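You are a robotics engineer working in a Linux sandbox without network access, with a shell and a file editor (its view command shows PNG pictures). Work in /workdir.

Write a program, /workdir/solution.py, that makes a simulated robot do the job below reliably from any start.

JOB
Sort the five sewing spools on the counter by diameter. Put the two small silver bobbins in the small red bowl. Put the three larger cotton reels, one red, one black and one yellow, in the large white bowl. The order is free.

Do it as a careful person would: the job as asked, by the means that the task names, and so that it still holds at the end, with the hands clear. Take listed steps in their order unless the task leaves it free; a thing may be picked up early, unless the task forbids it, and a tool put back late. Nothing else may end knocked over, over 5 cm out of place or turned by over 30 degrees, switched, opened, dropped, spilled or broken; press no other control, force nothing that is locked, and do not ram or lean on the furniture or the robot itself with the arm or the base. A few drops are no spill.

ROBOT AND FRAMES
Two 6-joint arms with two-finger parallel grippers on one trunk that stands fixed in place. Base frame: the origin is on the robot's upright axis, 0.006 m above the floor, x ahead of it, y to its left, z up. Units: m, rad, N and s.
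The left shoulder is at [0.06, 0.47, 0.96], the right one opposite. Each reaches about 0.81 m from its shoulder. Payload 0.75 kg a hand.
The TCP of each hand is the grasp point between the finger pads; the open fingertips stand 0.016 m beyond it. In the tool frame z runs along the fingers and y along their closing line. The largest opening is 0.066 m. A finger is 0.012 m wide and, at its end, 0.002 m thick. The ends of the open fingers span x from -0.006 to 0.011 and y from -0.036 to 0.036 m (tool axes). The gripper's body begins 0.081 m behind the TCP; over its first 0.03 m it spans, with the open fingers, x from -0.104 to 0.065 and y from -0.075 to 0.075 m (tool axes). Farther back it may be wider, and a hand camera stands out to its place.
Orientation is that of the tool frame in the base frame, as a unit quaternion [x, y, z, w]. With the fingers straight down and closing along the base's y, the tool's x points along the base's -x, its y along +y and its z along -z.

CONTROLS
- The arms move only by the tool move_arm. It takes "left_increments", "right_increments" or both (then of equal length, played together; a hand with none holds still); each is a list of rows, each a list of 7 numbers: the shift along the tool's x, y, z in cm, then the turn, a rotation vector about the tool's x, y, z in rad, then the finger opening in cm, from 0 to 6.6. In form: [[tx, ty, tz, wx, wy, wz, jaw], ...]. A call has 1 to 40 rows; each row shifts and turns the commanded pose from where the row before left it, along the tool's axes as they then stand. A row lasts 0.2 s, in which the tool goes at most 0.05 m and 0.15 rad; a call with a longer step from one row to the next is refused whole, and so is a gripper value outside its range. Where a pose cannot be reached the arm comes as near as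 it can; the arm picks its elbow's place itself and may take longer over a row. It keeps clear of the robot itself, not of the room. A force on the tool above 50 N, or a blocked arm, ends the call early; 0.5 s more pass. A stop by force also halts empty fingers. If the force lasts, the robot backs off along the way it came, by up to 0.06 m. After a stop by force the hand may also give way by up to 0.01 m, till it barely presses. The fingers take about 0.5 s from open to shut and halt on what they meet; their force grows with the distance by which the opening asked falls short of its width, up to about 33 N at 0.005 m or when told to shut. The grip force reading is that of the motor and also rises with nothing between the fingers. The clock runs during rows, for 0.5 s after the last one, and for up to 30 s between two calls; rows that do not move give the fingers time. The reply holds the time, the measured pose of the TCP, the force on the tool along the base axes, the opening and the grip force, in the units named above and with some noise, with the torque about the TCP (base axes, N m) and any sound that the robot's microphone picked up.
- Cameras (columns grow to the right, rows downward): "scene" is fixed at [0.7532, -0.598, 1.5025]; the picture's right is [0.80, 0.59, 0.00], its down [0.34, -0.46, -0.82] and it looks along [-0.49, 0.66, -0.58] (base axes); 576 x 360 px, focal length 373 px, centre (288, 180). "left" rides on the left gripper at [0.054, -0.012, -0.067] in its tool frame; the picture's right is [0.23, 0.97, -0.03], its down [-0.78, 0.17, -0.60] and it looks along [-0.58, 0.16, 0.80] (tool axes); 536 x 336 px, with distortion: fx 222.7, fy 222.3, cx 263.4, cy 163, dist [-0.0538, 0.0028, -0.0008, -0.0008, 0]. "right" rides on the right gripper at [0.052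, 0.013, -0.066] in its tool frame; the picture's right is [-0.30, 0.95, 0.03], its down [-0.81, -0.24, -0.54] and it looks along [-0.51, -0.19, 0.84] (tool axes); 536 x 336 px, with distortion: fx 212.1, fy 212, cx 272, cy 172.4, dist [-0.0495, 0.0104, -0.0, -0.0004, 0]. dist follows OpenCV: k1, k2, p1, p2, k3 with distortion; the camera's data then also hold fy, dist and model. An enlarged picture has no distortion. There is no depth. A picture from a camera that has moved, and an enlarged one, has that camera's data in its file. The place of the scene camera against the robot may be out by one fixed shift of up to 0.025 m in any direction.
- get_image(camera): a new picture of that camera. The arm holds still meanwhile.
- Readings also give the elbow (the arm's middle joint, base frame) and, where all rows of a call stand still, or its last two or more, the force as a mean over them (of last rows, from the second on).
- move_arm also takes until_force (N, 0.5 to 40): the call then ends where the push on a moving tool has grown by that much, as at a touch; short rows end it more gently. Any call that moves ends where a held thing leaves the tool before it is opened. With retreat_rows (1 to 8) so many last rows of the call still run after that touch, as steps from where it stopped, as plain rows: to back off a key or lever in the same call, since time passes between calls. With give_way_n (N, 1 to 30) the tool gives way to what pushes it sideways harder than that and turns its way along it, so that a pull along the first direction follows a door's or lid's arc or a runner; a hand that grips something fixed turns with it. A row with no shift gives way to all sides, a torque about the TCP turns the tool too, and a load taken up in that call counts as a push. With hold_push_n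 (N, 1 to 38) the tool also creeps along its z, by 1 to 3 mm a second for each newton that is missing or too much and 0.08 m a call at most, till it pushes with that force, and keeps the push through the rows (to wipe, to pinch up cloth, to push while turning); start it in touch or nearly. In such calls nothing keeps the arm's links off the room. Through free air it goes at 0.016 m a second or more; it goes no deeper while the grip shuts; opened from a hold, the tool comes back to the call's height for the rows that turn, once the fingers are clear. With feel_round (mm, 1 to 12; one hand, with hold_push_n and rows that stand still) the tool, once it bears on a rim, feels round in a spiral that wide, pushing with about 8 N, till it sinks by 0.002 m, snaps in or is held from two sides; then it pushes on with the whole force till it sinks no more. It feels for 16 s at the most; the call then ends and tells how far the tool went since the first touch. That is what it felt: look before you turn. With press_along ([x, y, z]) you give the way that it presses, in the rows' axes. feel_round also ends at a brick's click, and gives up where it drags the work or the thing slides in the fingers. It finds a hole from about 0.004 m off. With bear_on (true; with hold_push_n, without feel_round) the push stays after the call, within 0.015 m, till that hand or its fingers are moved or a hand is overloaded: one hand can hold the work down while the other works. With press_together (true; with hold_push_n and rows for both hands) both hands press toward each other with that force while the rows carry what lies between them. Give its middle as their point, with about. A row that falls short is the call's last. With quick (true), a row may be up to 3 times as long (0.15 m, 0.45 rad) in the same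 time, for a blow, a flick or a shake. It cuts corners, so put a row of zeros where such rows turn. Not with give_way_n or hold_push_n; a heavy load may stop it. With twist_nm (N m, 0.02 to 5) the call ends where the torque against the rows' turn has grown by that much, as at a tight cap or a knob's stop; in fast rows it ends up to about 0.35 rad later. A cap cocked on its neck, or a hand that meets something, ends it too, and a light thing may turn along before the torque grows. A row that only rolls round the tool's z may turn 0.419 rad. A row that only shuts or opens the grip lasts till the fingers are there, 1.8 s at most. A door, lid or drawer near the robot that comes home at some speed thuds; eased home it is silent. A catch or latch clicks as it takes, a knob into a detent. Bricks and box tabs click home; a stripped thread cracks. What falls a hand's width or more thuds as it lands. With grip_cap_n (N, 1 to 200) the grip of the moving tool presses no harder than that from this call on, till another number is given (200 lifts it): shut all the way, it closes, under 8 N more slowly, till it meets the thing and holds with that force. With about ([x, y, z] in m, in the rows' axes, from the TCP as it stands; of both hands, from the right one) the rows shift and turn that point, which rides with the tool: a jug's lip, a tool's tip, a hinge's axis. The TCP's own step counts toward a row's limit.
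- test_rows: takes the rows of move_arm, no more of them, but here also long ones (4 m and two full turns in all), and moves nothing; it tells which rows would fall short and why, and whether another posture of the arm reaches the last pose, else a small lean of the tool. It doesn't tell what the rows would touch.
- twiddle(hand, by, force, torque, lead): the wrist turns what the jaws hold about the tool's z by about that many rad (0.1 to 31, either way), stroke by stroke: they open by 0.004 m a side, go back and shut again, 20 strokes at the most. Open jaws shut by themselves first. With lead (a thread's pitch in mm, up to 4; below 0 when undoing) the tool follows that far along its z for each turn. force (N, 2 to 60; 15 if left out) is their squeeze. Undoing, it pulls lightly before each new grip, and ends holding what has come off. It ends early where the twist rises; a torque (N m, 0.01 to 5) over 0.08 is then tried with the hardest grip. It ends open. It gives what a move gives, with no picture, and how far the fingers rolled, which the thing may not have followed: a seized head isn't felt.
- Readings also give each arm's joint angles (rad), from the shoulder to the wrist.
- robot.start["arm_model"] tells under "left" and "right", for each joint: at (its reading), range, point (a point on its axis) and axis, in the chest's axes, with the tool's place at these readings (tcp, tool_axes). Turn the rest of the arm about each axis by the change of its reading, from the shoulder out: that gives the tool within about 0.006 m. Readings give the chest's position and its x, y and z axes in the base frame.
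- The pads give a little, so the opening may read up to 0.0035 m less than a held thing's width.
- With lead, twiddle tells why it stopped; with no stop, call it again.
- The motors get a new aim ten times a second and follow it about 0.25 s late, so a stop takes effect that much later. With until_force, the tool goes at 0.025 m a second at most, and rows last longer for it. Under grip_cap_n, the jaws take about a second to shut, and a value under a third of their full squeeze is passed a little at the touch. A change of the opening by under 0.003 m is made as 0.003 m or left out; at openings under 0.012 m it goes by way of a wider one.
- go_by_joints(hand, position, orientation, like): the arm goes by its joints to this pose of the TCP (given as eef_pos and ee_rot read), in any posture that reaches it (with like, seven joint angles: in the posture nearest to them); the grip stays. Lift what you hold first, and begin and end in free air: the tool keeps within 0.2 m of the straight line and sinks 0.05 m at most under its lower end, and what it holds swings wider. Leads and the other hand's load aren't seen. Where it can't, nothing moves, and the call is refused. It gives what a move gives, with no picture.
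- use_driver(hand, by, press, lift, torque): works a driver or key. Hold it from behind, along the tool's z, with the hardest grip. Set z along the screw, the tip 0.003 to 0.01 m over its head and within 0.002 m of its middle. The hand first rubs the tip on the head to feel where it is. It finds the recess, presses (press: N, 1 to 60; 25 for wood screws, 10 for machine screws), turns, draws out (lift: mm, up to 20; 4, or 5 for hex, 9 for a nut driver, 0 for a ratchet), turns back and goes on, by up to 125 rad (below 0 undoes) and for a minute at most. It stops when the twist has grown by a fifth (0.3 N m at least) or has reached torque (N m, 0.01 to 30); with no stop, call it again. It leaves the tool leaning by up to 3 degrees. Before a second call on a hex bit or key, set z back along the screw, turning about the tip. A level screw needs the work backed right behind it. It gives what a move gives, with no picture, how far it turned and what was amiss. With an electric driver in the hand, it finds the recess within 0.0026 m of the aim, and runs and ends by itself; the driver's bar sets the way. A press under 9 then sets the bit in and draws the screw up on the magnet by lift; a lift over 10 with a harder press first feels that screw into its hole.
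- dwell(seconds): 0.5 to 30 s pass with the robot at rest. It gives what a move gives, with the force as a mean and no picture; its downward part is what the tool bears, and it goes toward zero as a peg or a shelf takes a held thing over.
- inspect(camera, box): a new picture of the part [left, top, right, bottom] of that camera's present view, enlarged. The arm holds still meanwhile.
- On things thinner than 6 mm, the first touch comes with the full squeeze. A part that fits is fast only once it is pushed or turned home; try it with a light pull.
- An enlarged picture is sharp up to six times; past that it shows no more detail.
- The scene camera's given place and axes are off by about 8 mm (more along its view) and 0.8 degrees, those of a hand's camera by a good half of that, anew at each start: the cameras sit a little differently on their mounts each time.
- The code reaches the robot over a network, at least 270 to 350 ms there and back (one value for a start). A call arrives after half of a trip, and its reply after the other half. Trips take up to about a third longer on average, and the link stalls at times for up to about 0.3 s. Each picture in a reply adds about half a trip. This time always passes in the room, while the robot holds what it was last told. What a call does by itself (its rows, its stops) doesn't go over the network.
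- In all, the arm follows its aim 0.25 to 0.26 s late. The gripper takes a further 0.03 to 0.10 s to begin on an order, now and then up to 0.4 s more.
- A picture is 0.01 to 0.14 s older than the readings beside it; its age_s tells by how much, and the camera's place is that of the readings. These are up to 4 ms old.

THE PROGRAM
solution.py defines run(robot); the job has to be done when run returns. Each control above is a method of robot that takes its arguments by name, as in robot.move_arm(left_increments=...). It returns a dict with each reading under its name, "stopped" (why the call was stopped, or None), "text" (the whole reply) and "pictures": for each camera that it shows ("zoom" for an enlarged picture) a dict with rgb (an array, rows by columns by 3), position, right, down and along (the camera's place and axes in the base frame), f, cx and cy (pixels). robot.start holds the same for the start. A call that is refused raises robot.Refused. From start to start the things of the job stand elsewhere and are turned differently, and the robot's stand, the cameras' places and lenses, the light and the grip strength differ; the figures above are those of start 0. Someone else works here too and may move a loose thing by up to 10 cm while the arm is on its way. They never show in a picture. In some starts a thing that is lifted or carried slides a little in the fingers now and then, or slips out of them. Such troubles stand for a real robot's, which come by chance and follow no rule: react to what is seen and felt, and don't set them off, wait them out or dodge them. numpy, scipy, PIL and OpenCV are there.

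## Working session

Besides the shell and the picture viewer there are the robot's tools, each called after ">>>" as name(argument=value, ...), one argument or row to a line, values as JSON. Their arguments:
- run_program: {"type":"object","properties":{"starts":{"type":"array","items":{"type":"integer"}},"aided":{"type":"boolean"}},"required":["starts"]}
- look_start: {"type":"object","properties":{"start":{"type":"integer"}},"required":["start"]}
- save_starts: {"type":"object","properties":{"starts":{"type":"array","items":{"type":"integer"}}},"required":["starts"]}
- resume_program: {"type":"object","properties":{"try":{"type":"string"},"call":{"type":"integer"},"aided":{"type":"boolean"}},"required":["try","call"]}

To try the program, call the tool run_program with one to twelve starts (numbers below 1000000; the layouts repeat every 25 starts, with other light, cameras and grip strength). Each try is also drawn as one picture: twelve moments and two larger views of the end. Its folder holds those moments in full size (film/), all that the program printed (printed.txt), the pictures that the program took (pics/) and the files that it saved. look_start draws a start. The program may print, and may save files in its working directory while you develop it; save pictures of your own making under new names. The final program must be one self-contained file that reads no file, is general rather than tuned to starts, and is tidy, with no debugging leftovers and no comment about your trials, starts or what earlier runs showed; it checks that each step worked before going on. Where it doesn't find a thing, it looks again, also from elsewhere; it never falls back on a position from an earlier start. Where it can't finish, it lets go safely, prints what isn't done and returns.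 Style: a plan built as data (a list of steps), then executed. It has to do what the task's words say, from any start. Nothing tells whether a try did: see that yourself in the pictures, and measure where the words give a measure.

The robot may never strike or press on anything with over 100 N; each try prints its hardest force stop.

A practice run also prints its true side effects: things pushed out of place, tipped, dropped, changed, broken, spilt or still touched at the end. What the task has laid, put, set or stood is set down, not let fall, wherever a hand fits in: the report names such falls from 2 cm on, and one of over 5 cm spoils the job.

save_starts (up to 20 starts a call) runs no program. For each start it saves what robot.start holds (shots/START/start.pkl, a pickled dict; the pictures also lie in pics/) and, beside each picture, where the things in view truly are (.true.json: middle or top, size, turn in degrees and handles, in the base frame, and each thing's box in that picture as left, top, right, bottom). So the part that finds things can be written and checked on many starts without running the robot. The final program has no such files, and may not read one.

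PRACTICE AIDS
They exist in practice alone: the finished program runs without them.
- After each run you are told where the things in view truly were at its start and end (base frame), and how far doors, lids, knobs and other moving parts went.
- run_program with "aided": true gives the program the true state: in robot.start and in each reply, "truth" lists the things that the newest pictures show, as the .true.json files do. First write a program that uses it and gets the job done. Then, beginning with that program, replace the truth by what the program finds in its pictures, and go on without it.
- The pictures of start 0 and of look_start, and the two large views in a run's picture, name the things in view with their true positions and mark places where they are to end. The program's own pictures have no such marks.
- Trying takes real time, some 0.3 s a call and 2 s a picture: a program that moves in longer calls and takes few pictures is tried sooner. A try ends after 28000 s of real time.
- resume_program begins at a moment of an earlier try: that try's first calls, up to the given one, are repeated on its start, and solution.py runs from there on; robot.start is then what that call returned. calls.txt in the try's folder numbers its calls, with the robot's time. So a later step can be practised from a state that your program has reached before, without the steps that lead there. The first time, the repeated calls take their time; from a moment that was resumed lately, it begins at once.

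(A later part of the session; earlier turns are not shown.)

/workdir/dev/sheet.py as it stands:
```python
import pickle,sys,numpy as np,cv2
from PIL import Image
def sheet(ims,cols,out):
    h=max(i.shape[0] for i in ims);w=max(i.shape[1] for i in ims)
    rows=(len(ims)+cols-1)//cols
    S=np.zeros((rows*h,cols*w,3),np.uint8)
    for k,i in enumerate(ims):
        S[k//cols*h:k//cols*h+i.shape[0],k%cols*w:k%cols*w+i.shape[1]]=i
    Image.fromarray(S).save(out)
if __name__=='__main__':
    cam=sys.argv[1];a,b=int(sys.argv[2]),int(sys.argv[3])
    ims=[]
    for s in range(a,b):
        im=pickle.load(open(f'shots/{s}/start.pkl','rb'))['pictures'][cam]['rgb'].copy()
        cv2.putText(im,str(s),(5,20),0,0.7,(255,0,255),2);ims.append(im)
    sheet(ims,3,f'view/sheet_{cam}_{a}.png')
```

View /workdir/view/a.png

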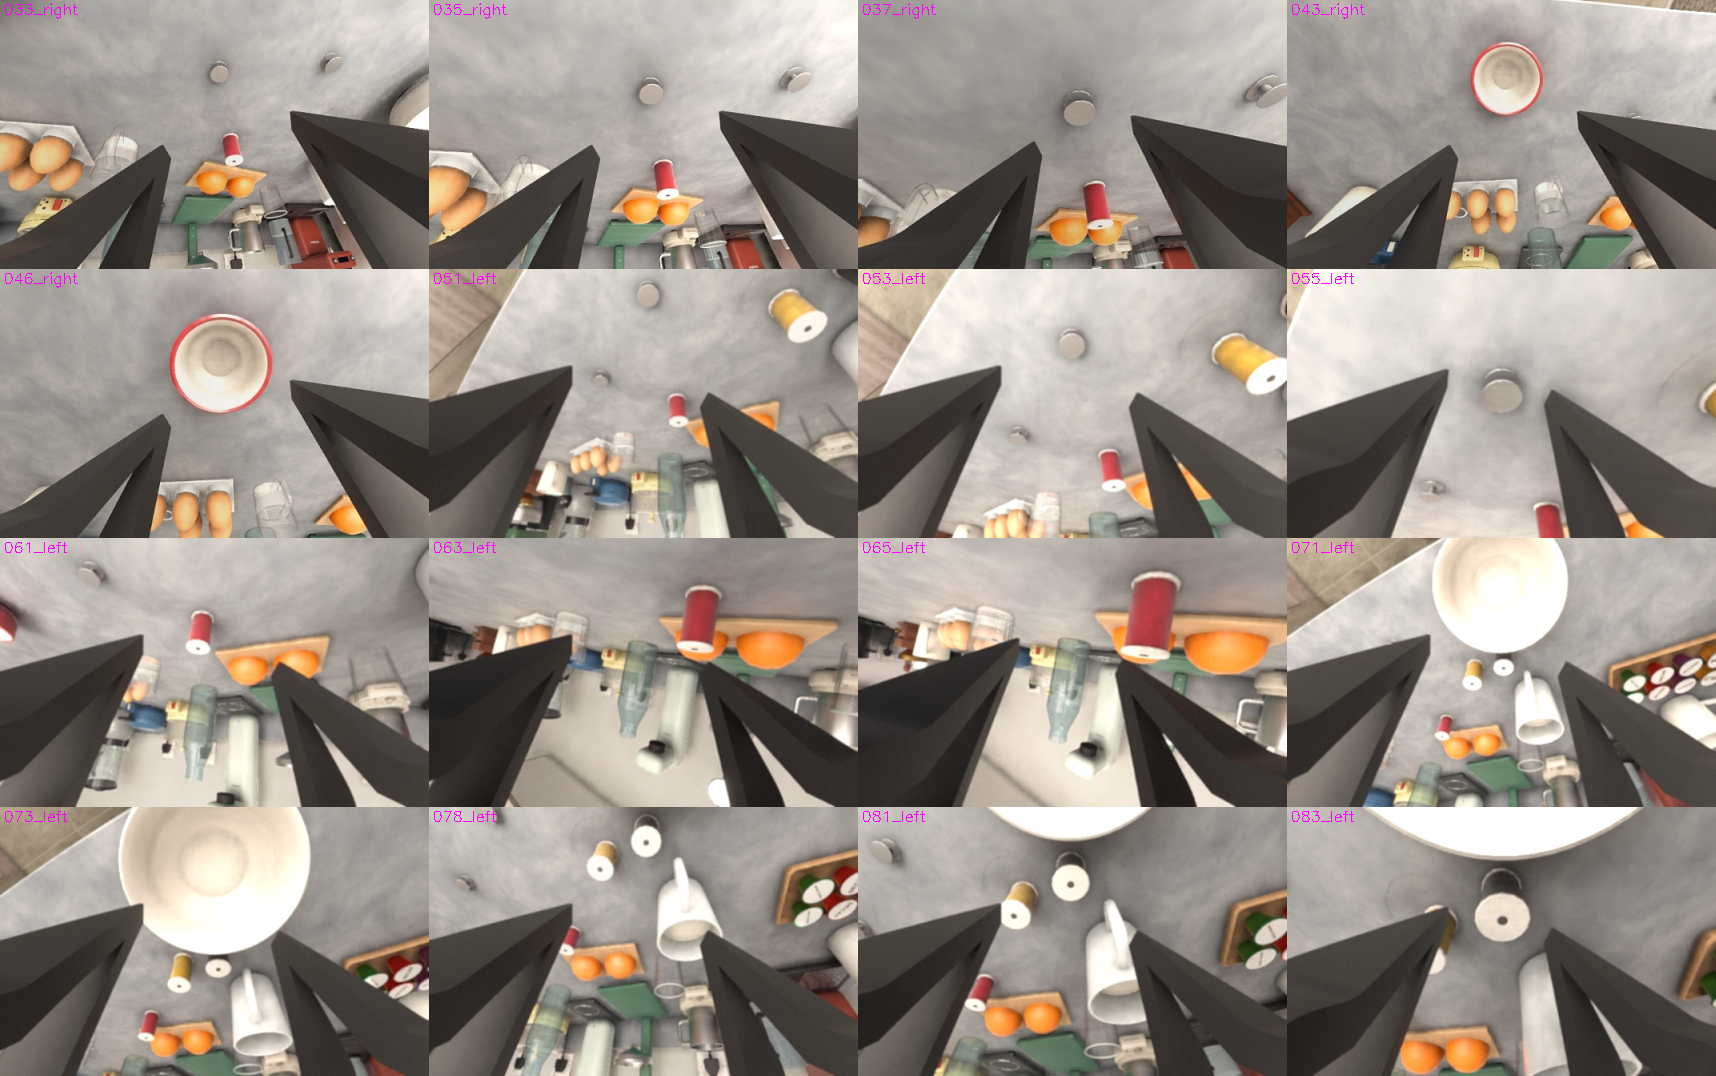

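```bash
cd /workdir; cat > dev/kin.py <<'E'
import numpy as np
from scipy.spatial.transform import Rotation as Rot
SH={'left':np.array([0.06,0.47,0.9601]),'right':np.array([0.06,-0.47,0.9601])}
SG={'left':-1,'right':1}
L1,L2,L3,OFF=np.hypot(0.3,0.05955),0.3,0.1997,np.arctan2(0.05955,0.3)
def Rz(a): c,s=np.cos(a),np.sin(a); return np.array([[c,-s,0],[s,c,0],[0,0,1]])
def Ry(a): c,s=np.cos(a),np.sin(a); return np.array([[c,0,s],[0,1,0],[-s,0,c]])
def fk(h,q):
    s=SG[h]; A=Rz(s*q[0]); B=A@Ry(q[1]+q[2]); R=B@Rz(s*q[3])@Ry(q[4])@Rz(s*q[5])
    return SH[h]+L1*(A@Ry(q[1]+OFF))[:,2]+L2*B[:,2]+L3*R[:,2],R
def ik(h,p,R):
    s=SG[h]; w=p-L3*R[:,2]-SH[h]; d=np.linalg.norm(w); az=np.arctan2(w[1],w[0])
    c=(d*d-L1*L1-L2*L2)/(2*L1*L2)
    if abs(c)>1: return None
    e=np.arccos(c); u=np.arctan2(np.hypot(w[0],w[1]),w[2])-np.arctan2(L2*np.sin(e),L1+L2*np.cos(e))
    M=(Rz(az)@Ry(u+e)).T@R
    return np.array([s*az,u-OFF,e+OFF,s*np.arctan2(M[1,2],M[0,2]),np.arccos(M[2,2]),s*np.arctan2(M[2,1],-M[2,0])])
def jac(h,q):
    p,R=fk(h,q); J=np.zeros((6,6))
    for i in range(6):
        d=np.zeros(6); d[i]=1e-6; p2,R2=fk(h,q+d)
        J[:3,i]=(p2-p)/1e-6; J[3:,i]=Rot.from_matrix(R2@R.T).as_rotvec()/1e-6
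    return J
def q6(q): return np.delete(np.array(q),2)
E
python3 - <<'E'
import sys; sys.path.insert(0,'dev')
from kin import *; import pickle
np.set_printoptions(precision=4,suppress=True,linewidth=200)
for s in range(0,40,3):
    d=pickle.load(open(f'shots/{s}/start.pkl','rb'))
    for h in SH:
        m=d['arm_model'][h]; q=q6(m['at']); p,R=fk(h,q); pic=d['pictures'][h]
        print(s,h[0],(p-d[h+'_eef_pos'])*1000,np.degrees(Rot.from_matrix(R@np.array(m['tool_axes'])).magnitude()).round(2),d[h+'_ee_rot'],'cam',R.T@(pic['position']-p),R.T@pic['along'],pic['f'])
E
cat > solution.py <<'E'
import sys; sys.path.insert(0,'/workdir/dev')
from kin import *
import pickle
def run(robot):
    rng=np.random.default_rng(int(robot.start['left_eef_pos'][0]*1e4))
    C={h:(np.array(robot.start[h+'_eef_pos']),Ry(np.pi)) for h in SH}
    Q={h:ik(h,*C[h]) for h in SH}; log=[]; X={}
    for k in range(120):
        tgt={}
        for h in SH:
            while True:
                if k%4==0: x=np.array([rng.uniform(0.25,0.75),rng.uniform(0.2,0.45),rng.uniform(1.06,1.15),rng.uniform(0,0.9),rng.uniform(-1,1),rng.uniform(-.3,.3)])
                else: x=X[h]+rng.normal(size=6)*[0.02,0.03,0.02,0.05,0.1,0.05]*rng.choice([0.2,1])
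                R=Rz(SG[h]*x[1])@Rz(x[5])@Ry(np.pi-x[3])@Rz(x[4]); p=SH[h]+[x[0]*np.cos(x[1]),SG[h]*x[0]*np.sin(x[1]),0]; p[2]=x[2]
                q=ik(h,p,R)
                if q is not None and q[2]>0.45 and q[4]<2.1 and q[4]>0.4 and q[1]<1.15 and p[2]>1.05 and p[0]<(0.72 if h=='left' else 0.6): break
            X[h]=x; tgt[h]=q
        n=int(max(2,max(np.abs(tgt[h]-Q[h]).max() for h in SH)/0.06)); n=min(n,38)
        rows={};path={}
        for h in SH:
            rows[h]=[];path[h]=[]
            for i in range(1,n+1):
                q=Q[h]+(tgt[h]-Q[h])*i/n; p,R=fk(h,q); a,A=C[h]
                rows[h].append([float(v) for v in (*(A.T@(p-a)*100),*Rot.from_matrix(A.T@R).as_rotvec(),6.6)]); C[h]=(p,R); path[h].append(q)
            Q[h]=tgt[h]; rows[h]+=[[0,0,0,0,0,0,6.6]]*2
        r=robot.move_arm(left_increments=rows['left'],right_increments=rows['right'])
        r2=robot.dwell(seconds=1.5) if k%10==0 else None
        log.append((path,r,r2))
        if r['stopped']: print(k,r['text']); break
    pickle.dump((robot.start,log),open('log.pkl','wb'))
E
```

```text
0 l [0.003  0.007  0.1439] 0.06 [-0.001, 1.0, 0.006, -0.003] cam [ 0.0536 -0.0121 -0.0656] [-0.5815  0.1609  0.7975] 222.7
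0 r [-0.207  -0.0257  0.1884] 0.07 [0.0, 1.0, -0.007, -0.004] cam [ 0.0516  0.0142 -0.0659] [-0.5099 -0.1875  0.8395] 212.1
3 l [-0.0237  0.1024  0.1634] 0.06 [0.001, 1.0, 0.005, -0.003] cam [ 0.0479 -0.0133 -0.0673] [-0.5891  0.101   0.8017] 193.0
3 r [-0.1659 -0.0347  0.008 ] 0.07 [0.001, 1.0, -0.005, -0.003] cam [ 0.0504  0.0075 -0.0657] [-0.569  -0.2216  0.7918] 185.3
6 l [-0.066   0.1128 -0.0864] 0.06 [0.0, 1.0, 0.005, -0.004] cam [ 0.055  -0.0106 -0.0651] [-0.5133  0.1324  0.848 ] 191.0
6 r [0.1197 0.0723 0.358 ] 0.06 [0.0, 1.0, -0.007, -0.003] cam [ 0.0514  0.0096 -0.0674] [-0.6054 -0.2259  0.7632] 230.2
9 l [-0.064   0.1325  0.2144] 0.07 [0.001, 1.0, 0.003, -0.003] cam [ 0.0515 -0.0132 -0.0679] [-0.5519  0.1461  0.821 ] 185.8
9 r [0.1534 0.0717 0.1613] 0.06 [0.0, 1.0, -0.006, -0.003] cam [ 0.0436  0.0158 -0.0649] [-0.4946 -0.197   0.8465] 189.9
12 l [-0.28   -0.0287  0.0153] 0.06 [0.0, 1.0, 0.004, -0.003] cam [ 0.0515 -0.0074 -0.0657] [-0.563   0.1947  0.8032] 188.6
12 r [-0.1202 -0.0149  0.2411] 0.05 [0.003, 1.0, -0.001, -0.004] cam [ 0.0543  0.0126 -0.0676] [-0.6081 -0.2344  0.7584] 203.1
15 l [-0.0659  0.0428  0.2069] 0.06 [0.001, 1.0, 0.005, -0.003] cam [ 0.0454 -0.0179 -0.0662] [-0.5818  0.1704  0.7952] 217.2
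15 r [-0.0225  0.1444  0.2692] 0.06 [0.001, 1.0, 0.01, -0.01] cam [ 0.045   0.0165 -0.0658] [-0.548  -0.1631  0.8205] 211.7
18 l [-0.0238  0.0653  0.1781] 0.07 [0.0, 1.0, 0.004, -0.004] cam [ 0.0555 -0.0115 -0.0664] [-0.5083  0.1551  0.847 ] 229.7
18 r [-0.119  -0.0208  0.2741] 0.06 [-0.001, 1.0, -0.005, -0.003] cam [ 0.0487  0.0206 -0.0681] [-0.5356 -0.0984  0.8387] 191.0
21 l [ 0.1466 -0.1228  0.1734] 0.07 [0.0, 1.0, 0.002, -0.003] cam [ 0.057  -0.0143 -0.068 ] [-0.5257  0.1251  0.8414] 209.0
21 r [-0.1182 -0.1214  0.017 ] 0.07 [-0.001, 1.0, 0.001, -0.003] cam [ 0.0546  0.011  -0.0675] [-0.5771 -0.0967  0.8109] 212.4
24 l [-0.1914 -0.002   0.1647] 0.06 [0.0, 1.0, 0.004, -0.003] cam [ 0.0516 -0.0114 -0.0682] [-0.6139  0.2291  0.7554] 184.3
24 r [-0.1319  0.0234  0.2011] 0.06 [0.001, 1.0, 0.0, -0.004] cam [ 0.051   0.0147 -0.0661] [-0.5829 -0.1843  0.7913] 211.1
27 l [-0.1223 -0.0423  0.0212] 0.07 [0.001, 1.0, 0.005, -0.003] cam [ 0.0485 -0.0089 -0.0693] [-0.5851  0.2045  0.7848] 215.5
27 r [-0.1532  0.4445  0.2684] 0.07 [0.0, 1.0, -0.006, -0.003] cam [ 0.0516  0.0095 -0.0645] [-0.6156 -0.1541  0.7728] 208.4
30 l [-0.0645  0.0471  0.095 ] 0.06 [0.001, 1.0, 0.005, -0.003] cam [ 0.0558 -0.0173 -0.0688] [-0.5469  0.1882  0.8158] 190.8
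30 r [-0.2462  0.1564  0.1231] 0.07 [0.001, 1.0, -0.006, -0.004] cam [ 0.0492  0.0142 -0.0672] [-0.5448 -0.0845  0.8344] 214.4
33 l [-0.1552  0.0288  0.0327] 0.06 [0.0, 1.0, 0.005, -0.004] cam [ 0.0542 -0.0133 -0.0654] [-0.6031  0.2343  0.7626] 212.8
33 r [-0.0593 -0.0126  0.3033] 0.06 [0.001, 1.0, -0.001, -0.004] cam [ 0.0431  0.0165 -0.0647] [-0.5381 -0.1177  0.8346] 195.0
36 l [-0.2552  0.0154  0.2575] 0.07 [0.001, 1.0, 0.003, -0.003] cam [ 0.0558 -0.0179 -0.0692] [-0.5907  0.1064  0.7999] 214.6
36 r [-0.0285 -0.0463  0.0337] 0.07 [0.001, 1.0, 0.0, -0.004] cam [ 0.0553  0.017  -0.069 ] [-0.6344 -0.2038  0.7457] 244.1
39 l [-0.1881  0.0492  0.1206] 0.07 [0.001, 1.0, 0.004, -0.003] cam [ 0.0498 -0.0068 -0.0677] [-0.5265  0.0796  0.8464] 265.4
39 r [0.0136 0.3693 0.0726] 0.07 [0.001, 1.0, -0.006, -0.003] cam [ 0.0507  0.0104 -0.0681] [-0.5786 -0.2207  0.7853] 187.0
```

>>> run_program(
  starts=[5,4,9],
  aided=true,
)

```text
start 5: the program ran to its end; ended at 342 s after 132 calls; force stops 0; side effects: none; picture: runs/005_start5/film.png
truly, at the start (base frame, m): bobbin middle [0.546, -0.151, 0.92], turned -5.0 degrees; dip bowl middle [0.587, -0.241, 0.935], turned -101.0 degrees; bobbin middle [0.49, 0.095, 0.92], turned -127.0 degrees; cotton reel middle [0.684, -0.083, 0.938], turned -42.0 degrees; cereal bowl middle [0.517, 0.214, 0.944], turned -178.0 degrees; cotton reel middle [0.592, 0.078, 0.938], turned -163.0 degrees; cotton reel middle [0.641, -0.152, 0.938], turned 63.0 degrees
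truly, at the end (base frame, m): bobbin middle [0.546, -0.151, 0.92], turned -5.0 degrees; dip bowl middle [0.587, -0.241, 0.935], turned -101.0 degrees; bobbin middle [0.49, 0.095, 0.92], turned -127.0 degrees; cotton reel middle [0.684, -0.083, 0.938], turned -42.0 degrees; cereal bowl middle [0.517, 0.214, 0.944], turned -178.0 degrees; cotton reel middle [0.592, 0.078, 0.938], turned -163.0 degrees; cotton reel middle [0.641, -0.152, 0.938], turned 63.0 degrees; small water jug middle [0.801, -0.236, 0.949], turned 179.0 degrees; egg middle [0.769, -0.39, 0.95], turned 111.0 degrees; egg middle [0.795, -0.344, 0.95], turned 59.0 degrees; egg middle [0.743, -0.436, 0.951], turned 160.0 degrees; egg tray middle [0.793, -0.404, 0.922], turned -119.0 degrees; orange half middle [0.806, -0.065, 0.939], turned 84.0 degrees; egg middle [0.816, -0.417, 0.951], turned -99.0 degrees; egg middle [0.842, -0.37, 0.951], turned -149.0 degrees; soda bottle middle [0.917, -0.22, 1.024], turned -115.0 degrees
truly, parts that move: baking cabinet top drawer slides from 0 (shut) to 420 (open) mm: 0 at the start, 0 to 0 on the way, 0 at the end

start 4: the program ran to its end; ended at 342 s after 132 calls; force stops 0; side effects: none; picture: runs/005_start4/film.png
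truly, at the start (base frame, m): bobbin middle [0.443, -0.234, 0.926], turned -9.0 degrees; dip bowl middle [0.485, -0.401, 0.94], turned 108.0 degrees; bobbin middle [0.458, -0.12, 0.926], turned 101.0 degrees; cotton reel middle [0.68, -0.158, 0.944], turned 97.0 degrees; cereal bowl middle [0.548, 0.035, 0.949], turned 91.0 degrees; cotton reel middle [0.533, -0.117, 0.944], turned 53.0 degrees; cotton reel middle [0.603, -0.219, 0.944], turned -43.0 degrees
truly, at the end (base frame, m): bobbin middle [0.443, -0.234, 0.926], turned -9.0 degrees; dip bowl middle [0.485, -0.401, 0.94], turned 108.0 degrees; bobbin middle [0.458, -0.12, 0.926], turned 101.0 degrees; cotton reel middle [0.68, -0.158, 0.944], turned 97.0 degrees; cereal bowl middle [0.548, 0.035, 0.949], turned 91.0 degrees; cotton reel middle [0.533, -0.117, 0.944], turned 53.0 degrees; cotton reel middle [0.603, -0.219, 0.944], turned -43.0 degrees; small water jug middle [0.752, -0.334, 0.955], turned 170.0 degrees; orange half middle [0.768, -0.171, 0.945], turned 87.0 degrees; egg middle [0.692, -0.471, 0.956], turned 40.0 degrees; fruit board middle [0.77, -0.131, 0.924], turned 87.0 degrees; decaf pod middle [0.723, 0.263, 0.939], turned 148.0 degrees; intense pod middle [0.74, 0.306, 0.939], turned 108.0 degrees; soda bottle middle [0.878, -0.287, 1.03], turned -65.0 degrees; single origin pod middle [0.706, 0.22, 0.939], turned -172.0 degrees; orange half middle [0.772, -0.091, 0.945], turned 87.0 degrees
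truly, parts that move: baking cabinet top drawer slides from 0 (shut) to 420 (open) mm: 83.8 at the start, 83.8 to 83.8 on the way, 83.8 at the end

start 9: the program ran to its end; ended at 332 s after 132 calls; force stops 0; side effects: none; picture: runs/005_start9/film.png
truly, at the start (base frame, m): bobbin middle [0.526, 0.107, 0.907], turned -37.0 degrees; dip bowl middle [0.464, -0.119, 0.922], turned -164.0 degrees; bobbin middle [0.424, 0.015, 0.907], turned -100.0 degrees; cotton reel middle [0.574, 0.04, 0.925], turned 58.0 degrees; cereal bowl middle [0.462, 0.373, 0.931], turned 96.0 degrees; cotton reel middle [0.61, 0.088, 0.925], turned -40.0 degrees; cotton reel middle [0.566, -0.066, 0.925], turned 114.0 degrees; milk jug middle [0.639, 0.264, 0.949], turned -117.0 degrees
truly, at the end (base frame, m): bobbin middle [0.526, 0.107, 0.907], turned -37.0 degrees; dip bowl middle [0.464, -0.119, 0.922], turned -164.0 degrees; bobbin middle [0.424, 0.015, 0.907], turned -100.0 degrees; cotton reel middle [0.574, 0.04, 0.925], turned 58.0 degrees; cereal bowl middle [0.462, 0.373, 0.931], turned 96.0 degrees; cotton reel middle [0.61, 0.088, 0.925], turned -40.0 degrees; cotton reel middle [0.566, -0.066, 0.925], turned 114.0 degrees; single origin pod middle [0.601, 0.456, 0.92], turned -169.0 degrees; decaf pod middle [0.616, 0.499, 0.92], turned 151.0 degrees; milk jug middle [0.639, 0.264, 0.949], turned -117.0 degrees; single origin pod middle [0.644, 0.441, 0.92], turned -9.0 degrees; intense pod middle [0.63, 0.543, 0.92], turned 111.0 degrees; decaf pod middle [0.659, 0.484, 0.92], turned -49.0 degrees; pod tray middle [0.645, 0.514, 0.907], turned -109.0 degrees; intense pod middle [0.674, 0.528, 0.92], turned -89.0 degrees; mild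 pod middle [0.645, 0.586, 0.92], turned 71.0 degrees
truly, parts that move: baking cabinet top drawer slides from 0 (shut) to 420 (open) mm: 83.7 at the start, 83.7 to 83.7 on the way, 83.7 at the end
```

```bash
cd /workdir; python3 -c "import matplotlib; print(matplotlib.__version__)"; python3 -c "import sklearn" ; cat > dev/jd.py <<'E'
import sys; sys.path.insert(0,'/workdir/dev')
from kin import *; import pickle
np.set_printoptions(precision=3,suppress=True,linewidth=200)
def load(run):
    st,log=pickle.load(open(f'/workdir/runs/{run}/log.pkl','rb')); D={}
    for h in SH:
        qc=np.array([l[0][h][-1] for l in log]); q=np.array([q6(l[1][h+'_joint angles']) for l in log])
        tau=np.array([jac(h,a).T@np.r_[l[1].get(h+'_mean force',l[1][h+'_contact_force']),l[1][h+'_wrist_torque']] for a,l in zip(q,log)])
        late=np.array([q6(l[2][h+'_joint angles'])-q6(l[1][h+'_joint angles']) for l in log if l[2]])
        D[h]=dict(qc=qc,q=q,tau=tau,late=late,p=np.array([l[1][h+'_eef_pos'] for l in log]))
    return D
E
python3 - <<'E'
import sys; sys.path.insert(0,'/workdir/dev')
from jd import *
import matplotlib; matplotlib.use('Agg'); import matplotlib.pyplot as plt
f,ax=plt.subplots(3,6,figsize=(20,10))
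for run,m in zip(['005_start5','005_start4','005_start9'],'o+x'):
    D=load(run)
    for h in SH:
        d=D[h]; e=d['q']-d['qc']; dq=np.diff(d['qc'],axis=0); print(np.abs(d['late']).max(0))
        r=np.hypot(*(d['p']-SH[h])[:,:2].T)
        for j in range(6):
            ax[0,j].plot(np.clip(d['qc'][1:,j]-d['q'][:-1,j],-.2,.2),e[1:,j]*1000,m,ms=3)
            ax[1,j].plot(r,e[:,j]*1000,m,ms=3)
            ax[2,j].plot(d['tau'][:,j],e[:,j]*1000,m,ms=3)
plt.tight_layout();plt.savefig('view/a.png',dpi=85)
E
```

```text
Traceback (most recent call last):
  File "<string>", line 1, in <module>
    import matplotlib; print(matplotlib.__version__)
    ^^^^^^^^^^^^^^^^^
ModuleNotFoundError: No module named 'matplotlib'
Traceback (most recent call last):
  File "<string>", line 1, in <module>
    import sklearn
ModuleNotFoundError: No module named 'sklearn'
Traceback (most recent call last):
  File "<stdin>", line 3, in <module>
ModuleNotFoundError: No module named 'matplotlib'
```

View /workdir/view/a.png

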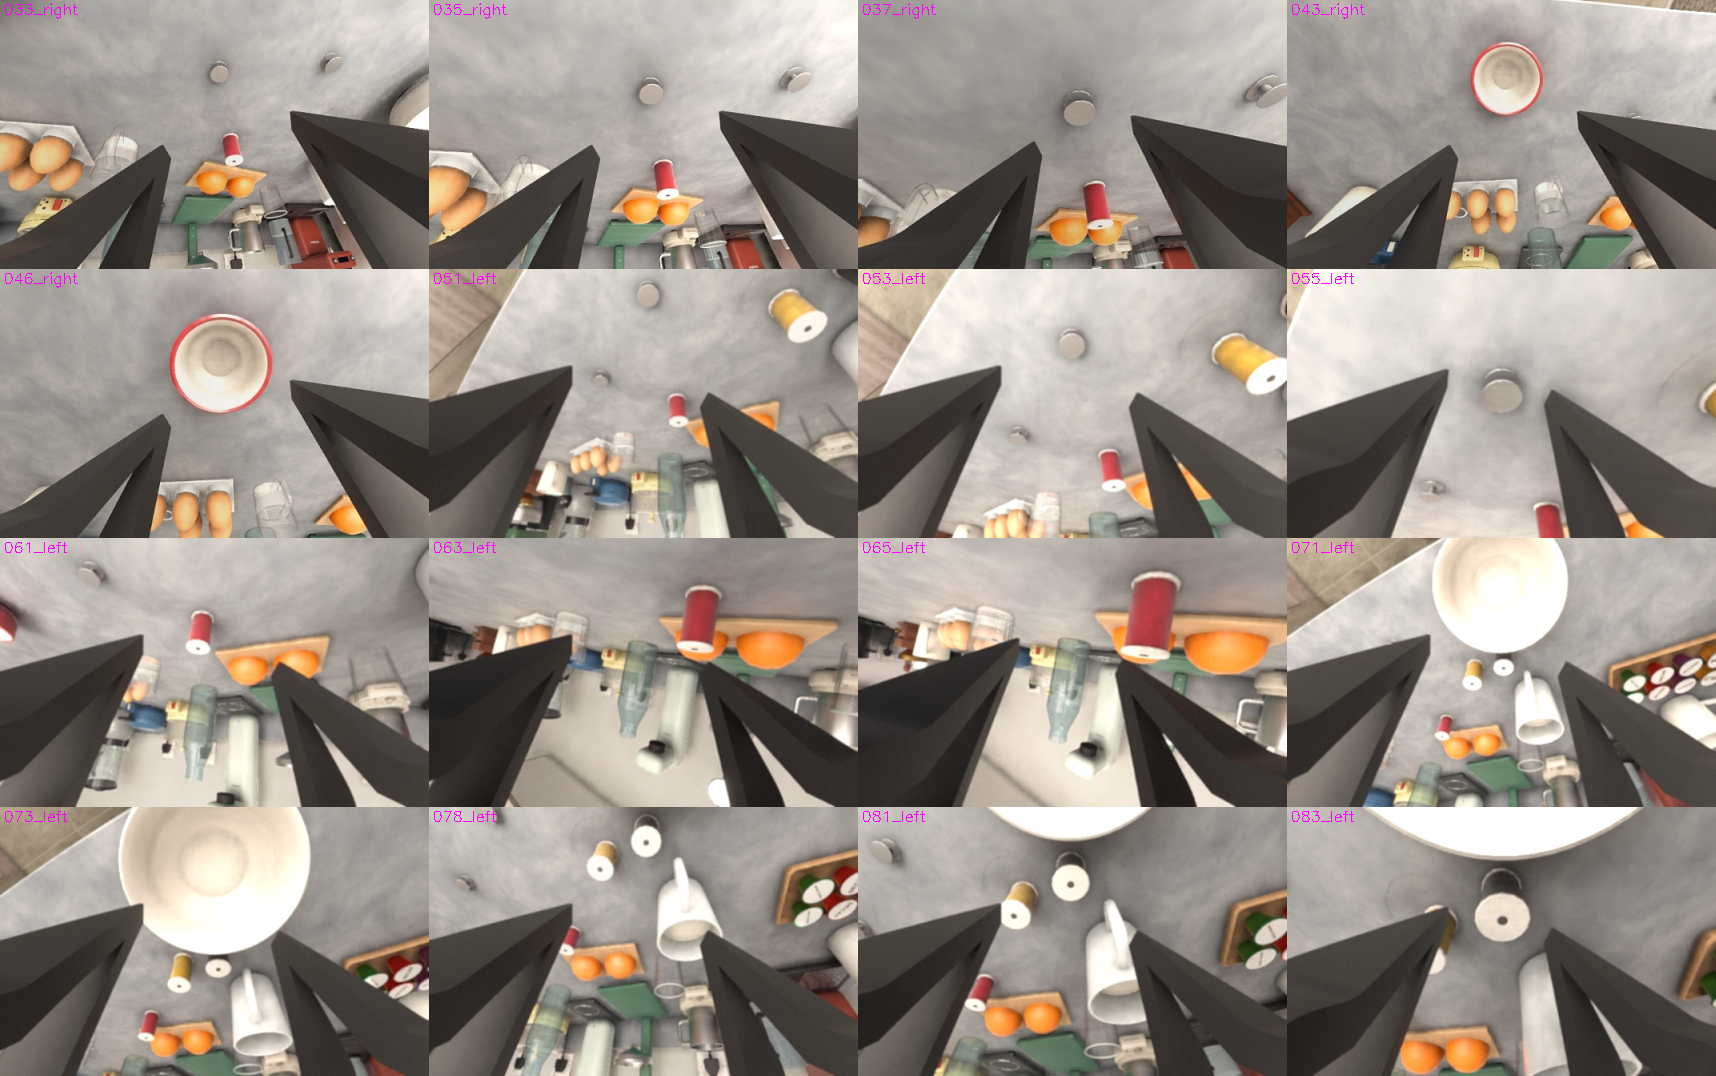

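```bash
cd /workdir; cat > dev/plot.py <<'E'
import numpy as np,cv2
from sheet import sheet
COL=[(255,0,0),(0,150,0),(0,0,255),(255,140,0),(160,0,160),(0,170,170),(0,0,0),(120,120,0)]
def panel(series,title='',w=270,h=230):
    im=np.full((h,w,3),255,np.uint8)
    X=np.concatenate([s[0] for s in series]);Y=np.concatenate([s[1] for s in series])
    x0,x1,y0,y1=X.min(),X.max()+1e-9,Y.min(),Y.max()+1e-9
    fx=lambda x:int(30+(x-x0)/(x1-x0)*(w-40)); fy=lambda y:int(h-18-(y-y0)/(y1-y0)*(h-36))
    for y in np.linspace(y0,y1,5): cv2.line(im,(30,fy(y)),(w-10,fy(y)),(225,)*3); cv2.putText(im,f'{y:.3g}',(0,fy(y)),0,0.33,(0,0,0))
    for x in np.linspace(x0,x1,4): cv2.putText(im,f'{x:.2g}',(fx(x)-18,h-4),0,0.33,(0,0,0))
    for k,(x,y) in enumerate(series):
        for a,b in zip(x,y): cv2.circle(im,(fx(a),fy(b)),1,COL[k%8],-1)
    cv2.putText(im,title,(60,12),0,0.4,(0,0,0)); return im
E
python3 - <<'E'
import sys; sys.path.insert(0,'/workdir/dev')
from jd import *; from plot import *
DD=[load(r)[h]|{'h':h} for r in ['005_start5','005_start4','005_start9'] for h in SH]
P=[]
for d in DD: print(np.abs(d['late']).max(0))
for j in range(6): P.append(panel([(np.clip(d['qc'][1:,j]-d['q'][:-1,j],-.15,.15),(d['q']-d['qc'])[1:,j]*1000) for d in DD],f'e{j} vs move'))
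for j in range(6): P.append(panel([(np.arange(len(d['q'])),(d['q']-d['qc'])[:,j]*1000) for d in DD],f'e{j} vs k'))
for j in range(6): P.append(panel([(d['tau'][:,j],(d['q']-d['qc'])[:,j]*1000) for d in DD],f'e{j} vs tau'))
sheet(P,6,'view/b.png')
E
```

```text
[0. 0. 0. 0. 0. 0.]
[0.    0.    0.002 0.    0.002 0.   ]
[0. 0. 0. 0. 0. 0.]
[0.    0.    0.    0.001 0.    0.   ]
[0. 0. 0. 0. 0. 0.]
[0.    0.    0.    0.    0.    0.002]
```

View /workdir/view/b.png

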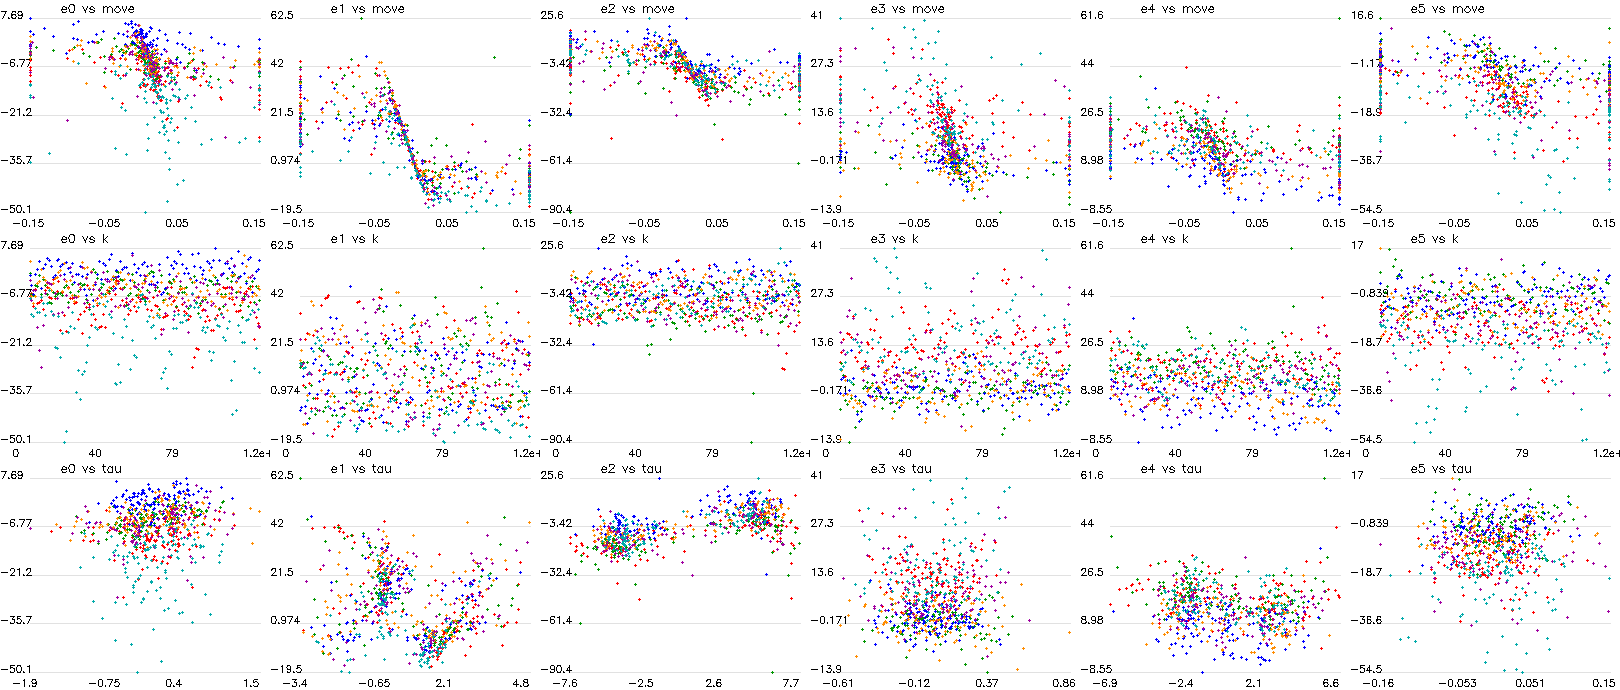

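```bash
cd /workdir; cat > dev/fitj.py <<'E'
import sys; sys.path.insert(0,'/workdir/dev')
from jd import *; from plot import *
from scipy.optimize import least_squares
DD=[]
for run in ['005_start5','005_start4','005_start9']:
    st,_=pickle.load(open(f'/workdir/runs/{run}/log.pkl','rb')); D=load(run)
    for h in SH:
        d=D[h]; p0=np.array(st[h+'_eef_pos']); P=[fk(h,q) for q in d['qc']]
        Rm=fk(h,q6(st['arm_model'][h]['at']))[1]
        def cmd(x):
            E=Rot.from_rotvec(x[3:6]).as_matrix()
            return np.array([ik(h,p0+x[:3]+E@(p-p0),E@R) for p,R in P])
        s=np.sign(np.diff(d['q'],axis=0))*(np.abs(np.diff(d['q'],axis=0))>0.004)
        q=d['q'][1:]; g=np.sin(q[:,1]+OFF)*0.3+0.15*np.sin(q[:,1]+q[:,2])
        def res(x):
            e=(d['q']-cmd(x))[1:]; m=-s*x[6:12]
            m[:,1]+=x[12]*g-s[:,1]*x[13]*g; m[:,2]+=x[14]
            return ((e-m)*np.abs(s)).ravel()*1000
        f=least_squares(res,np.zeros(15),loss='soft_l1',x_scale=0.001)
        print(run,h,f.x*1000,'meas rot',Rot.from_matrix(Rm@Ry(np.pi).T).as_rotvec()*1000,'rms',f.fun.reshape(-1,6).std(0))
        d['qc']=cmd(np.r_[0,0,0,Rot.from_matrix(Rm@Ry(np.pi).T).as_rotvec()]); d['g']=np.r_[0.3,g]; d['h']=h; DD.append(d)
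pickle.dump(DD,open('dev/jd.pkl','wb'))
P=[]
for j in range(6): P.append(panel([(np.clip(d['qc'][1:,j]-d['q'][:-1,j],-.15,.15),(d['q']-d['qc'])[1:,j].clip(-.03,.05)*1000) for d in DD],f'e{j} vs move'))
for j in range(6): P.append(panel([(d['g'],(d['q']-d['qc'])[:,j].clip(-.03,.05)*1000) for d in DD],f'e{j} vs g'))
for j in range(6): P.append(panel([(d['tau'][:,j],(d['q']-d['qc'])[:,j].clip(-.03,.05)*1000) for d in DD],f'e{j} vs tau'))
sheet(P,6,'view/b.png')
E
python3 dev/fitj.py
```

```text
005_start5 left [-1.501  3.047  8.925 -8.451 -0.043 -1.371  2.106 12.605  7.942  1.549  3.85   2.917 65.939 26.616  8.146] meas rot [10.104  7.668 -3.292] rms [1.836 2.723 5.936 2.468 4.599 3.035]
005_start5 right [ 0.379 -1.352  5.509 -0.087 -1.141 -3.2    2.281  8.338  8.829  1.392  3.37   3.257 61.734 35.367 10.531] meas rot [-11.199   9.472  -1.22 ] rms [2.068 3.147 5.638 2.804 4.451 4.225]
005_start4 left [-0.342 -0.086  1.829 -0.363 -0.56  -1.853  1.604 11.172  7.731  1.128  4.973  2.718 58.243 21.277  8.786] meas rot [-1.124  7.504 -1.574] rms [2.417 4.795 6.486 2.933 4.69  4.1  ]
005_start4 right [ 0.596 -1.222  1.194 -2.437  4.465  0.573  2.147 11.388  8.601  1.273  4.467  3.076 54.166 23.953  4.729] meas rot [-8.048  8.371  1.051] rms [2.423 2.649 4.129 3.964 3.793 4.789]
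005_start9 left [-0.547  1.747  4.688 -2.745  1.111 -1.089  2.356 11.647  8.029  1.903  3.62   3.    62.759 29.567  7.818] meas rot [ 6.935  7.705 -2.482] rms [3.385 3.71  6.24  4.909 4.977 5.72 ]
005_start9 right [-0.784 -4.196  8.214  6.58  -4.783  0.466  1.251  9.627  7.366  1.895  2.403  2.77  64.343 35.311 10.843] meas rot [-12.78    7.544   1.22 ] rms [3.507 3.548 5.932 4.214 4.457 5.577]
```

View /workdir/view/b.png

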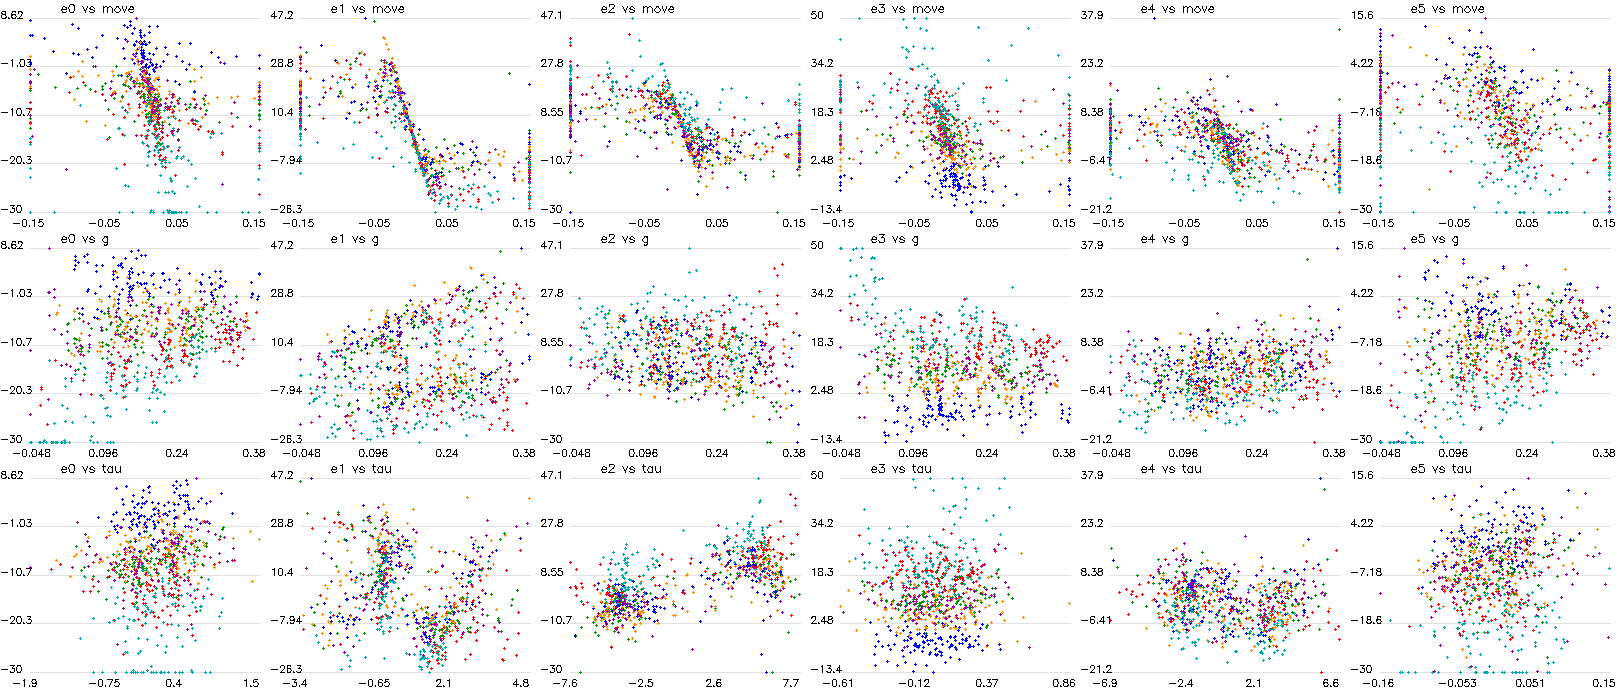

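```bash
cd /workdir; cat > dev/fitj2.py <<'E'
import sys; sys.path.insert(0,'/workdir/dev')
from jd import *; from plot import *
DD=[]
for run in ['005_start5','005_start4','005_start9']:
    st,_=pickle.load(open(f'/workdir/runs/{run}/log.pkl','rb')); D=load(run)
    for h in SH:
        d=D[h]; p0=np.array(st[h+'_eef_pos']); q=d['q']; qc=d['qc']
        W=np.array([.002,.017,.008,.0015,.004,.003]); u=np.zeros(6); U=[]; prev=ik(h,p0,Ry(np.pi))
        for c in qc: u=np.clip(u+(c-prev)/W,-1,1); prev=c; U.append(u)
        U=np.array(U); A=[];b=[]
        for k in range(len(q)):
            p,R=fk(h,qc[k]); pm,Rm=fk(h,q[k]); J=jac(h,q[k]); g=np.sin(q[k,1]+OFF)*0.3+0.15*np.sin(q[k,1]+q[k,2])
            e=np.r_[d['p'][k]-p,Rot.from_matrix(Rm@R.T).as_rotvec()]
            G=np.eye(6); G[:3,3:]=np.cross(np.eye(3),p-p0).T
            tl=np.hypot(*R[:2,2])
            M=np.c_[G,-J*U[k],J[:,1]*g,-J[:,1]*g*U[k,1],J[:,2],J[:,4]*tl]
            w=np.array([1,1,1,.3,.3,.3]); A.append(M*w[:,None]); b.append(e*w)
        A=np.vstack(A);b=np.concatenate(b)
        for cols in (list(range(16)),[0,1,2]+list(range(6,16))):
            x=np.linalg.lstsq(A[:,cols],b,rcond=None)[0]; r=((b-A[:,cols]@x).reshape(-1,6)/w)*1000
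            print(run,h,(x*1000).round(1),'rms',r.std(0).round(1))
        DD.append((r,d))
P=[]
for j in range(6): P.append(panel([(np.arange(120),r[:,j]) for r,d in DD],f'r{j} vs k'))
for j in range(6): P.append(panel([(d['q'][:,5],r[:,j]) for r,d in DD],f'r{j} vs q5'))
sheet(P,6,'view/b.png')
E
python3 dev/fitj2.py
```

```text
005_start5 left [-0.9  2.8  7.2 -7.5  2.3 -2.3  2.   9.6  7.   1.8  3.1  3.  57.7 34.1  5.9  6.4] rms [0.7 0.7 1.6 2.4 3.5 2.7]
005_start5 left [-0.6  1.9  5.   2.   9.7  7.2  2.1  3.2  2.7 58.2 34.   6.1  5.1] rms [0.7 0.8 1.6 2.5 3.5 2.7]
005_start5 right [ 0.7 -1.3  4.8  0.2 -0.1 -3.4  2.2  8.5  7.3  1.5  2.4  2.8 60.3 31.1  8.2  4.9] rms [0.9 0.7 1.1 2.5 3.4 2.9]
005_start5 right [ 0.1 -1.7  4.9  2.3  8.5  7.3  1.6  2.4  2.6 59.9 31.   8.6  3.8] rms [0.9 0.8 1.1 2.5 3.4 3. ]
005_start4 left [-0.3 -0.1  1.3 -0.6 -1.4 -1.3  1.4 11.2  5.9  0.8  2.5  2.8 60.4 22.3  6.9  6.8] rms [0.8 0.8 1.6 2.5 3.7 2.7]
005_start4 left [-0.4 -0.3  0.9  1.4 11.1  5.9  0.8  2.5  2.9 58.5 22.3  5.6  7. ] rms [0.8 0.8 1.6 2.5 3.7 2.7]
005_start4 right [ 1.  -1.1  1.1 -2.   3.1  0.2  2.2 11.9  7.8  1.6  3.2  3.3 52.2 24.   5.6  3.9] rms [0.9 0.8 1.3 2.5 3.2 2.8]
005_start4 right [ 1.1 -1.2  2.2  2.1 11.8  7.8  1.6  3.2  3.4 56.9 24.1  8.2  4.1] rms [0.9 0.8 1.3 2.5 3.2 2.8]
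005_start9 left [-0.1  1.6  3.  -1.4  4.1 -1.4  2.5  9.9  6.5  1.9  3.1  2.9 54.9 33.7  4.4  4.3] rms [0.9 0.8 1.5 2.6 3.  2.7]
005_start9 left [ 0.   1.1  3.5  2.5  9.8  6.5  2.3  3.1  3.1 59.6 34.4  6.9  4.3] rms [0.9 0.8 1.5 2.6 3.1 2.7]
005_start9 right [-0.6 -4.   6.5  5.5 -1.8  0.9  1.8  9.1  6.6  1.7  2.3  2.6 54.7 30.2  8.4  3.6] rms [0.9 0.9 1.3 2.6 3.1 2.5]
005_start9 right [-0.6 -3.7  3.9  1.8  9.   6.5  1.6  2.3  2.5 49.2 30.5  5.7  3.4] rms [0.9 0.9 1.4 2.6 3.2 2.5]
```

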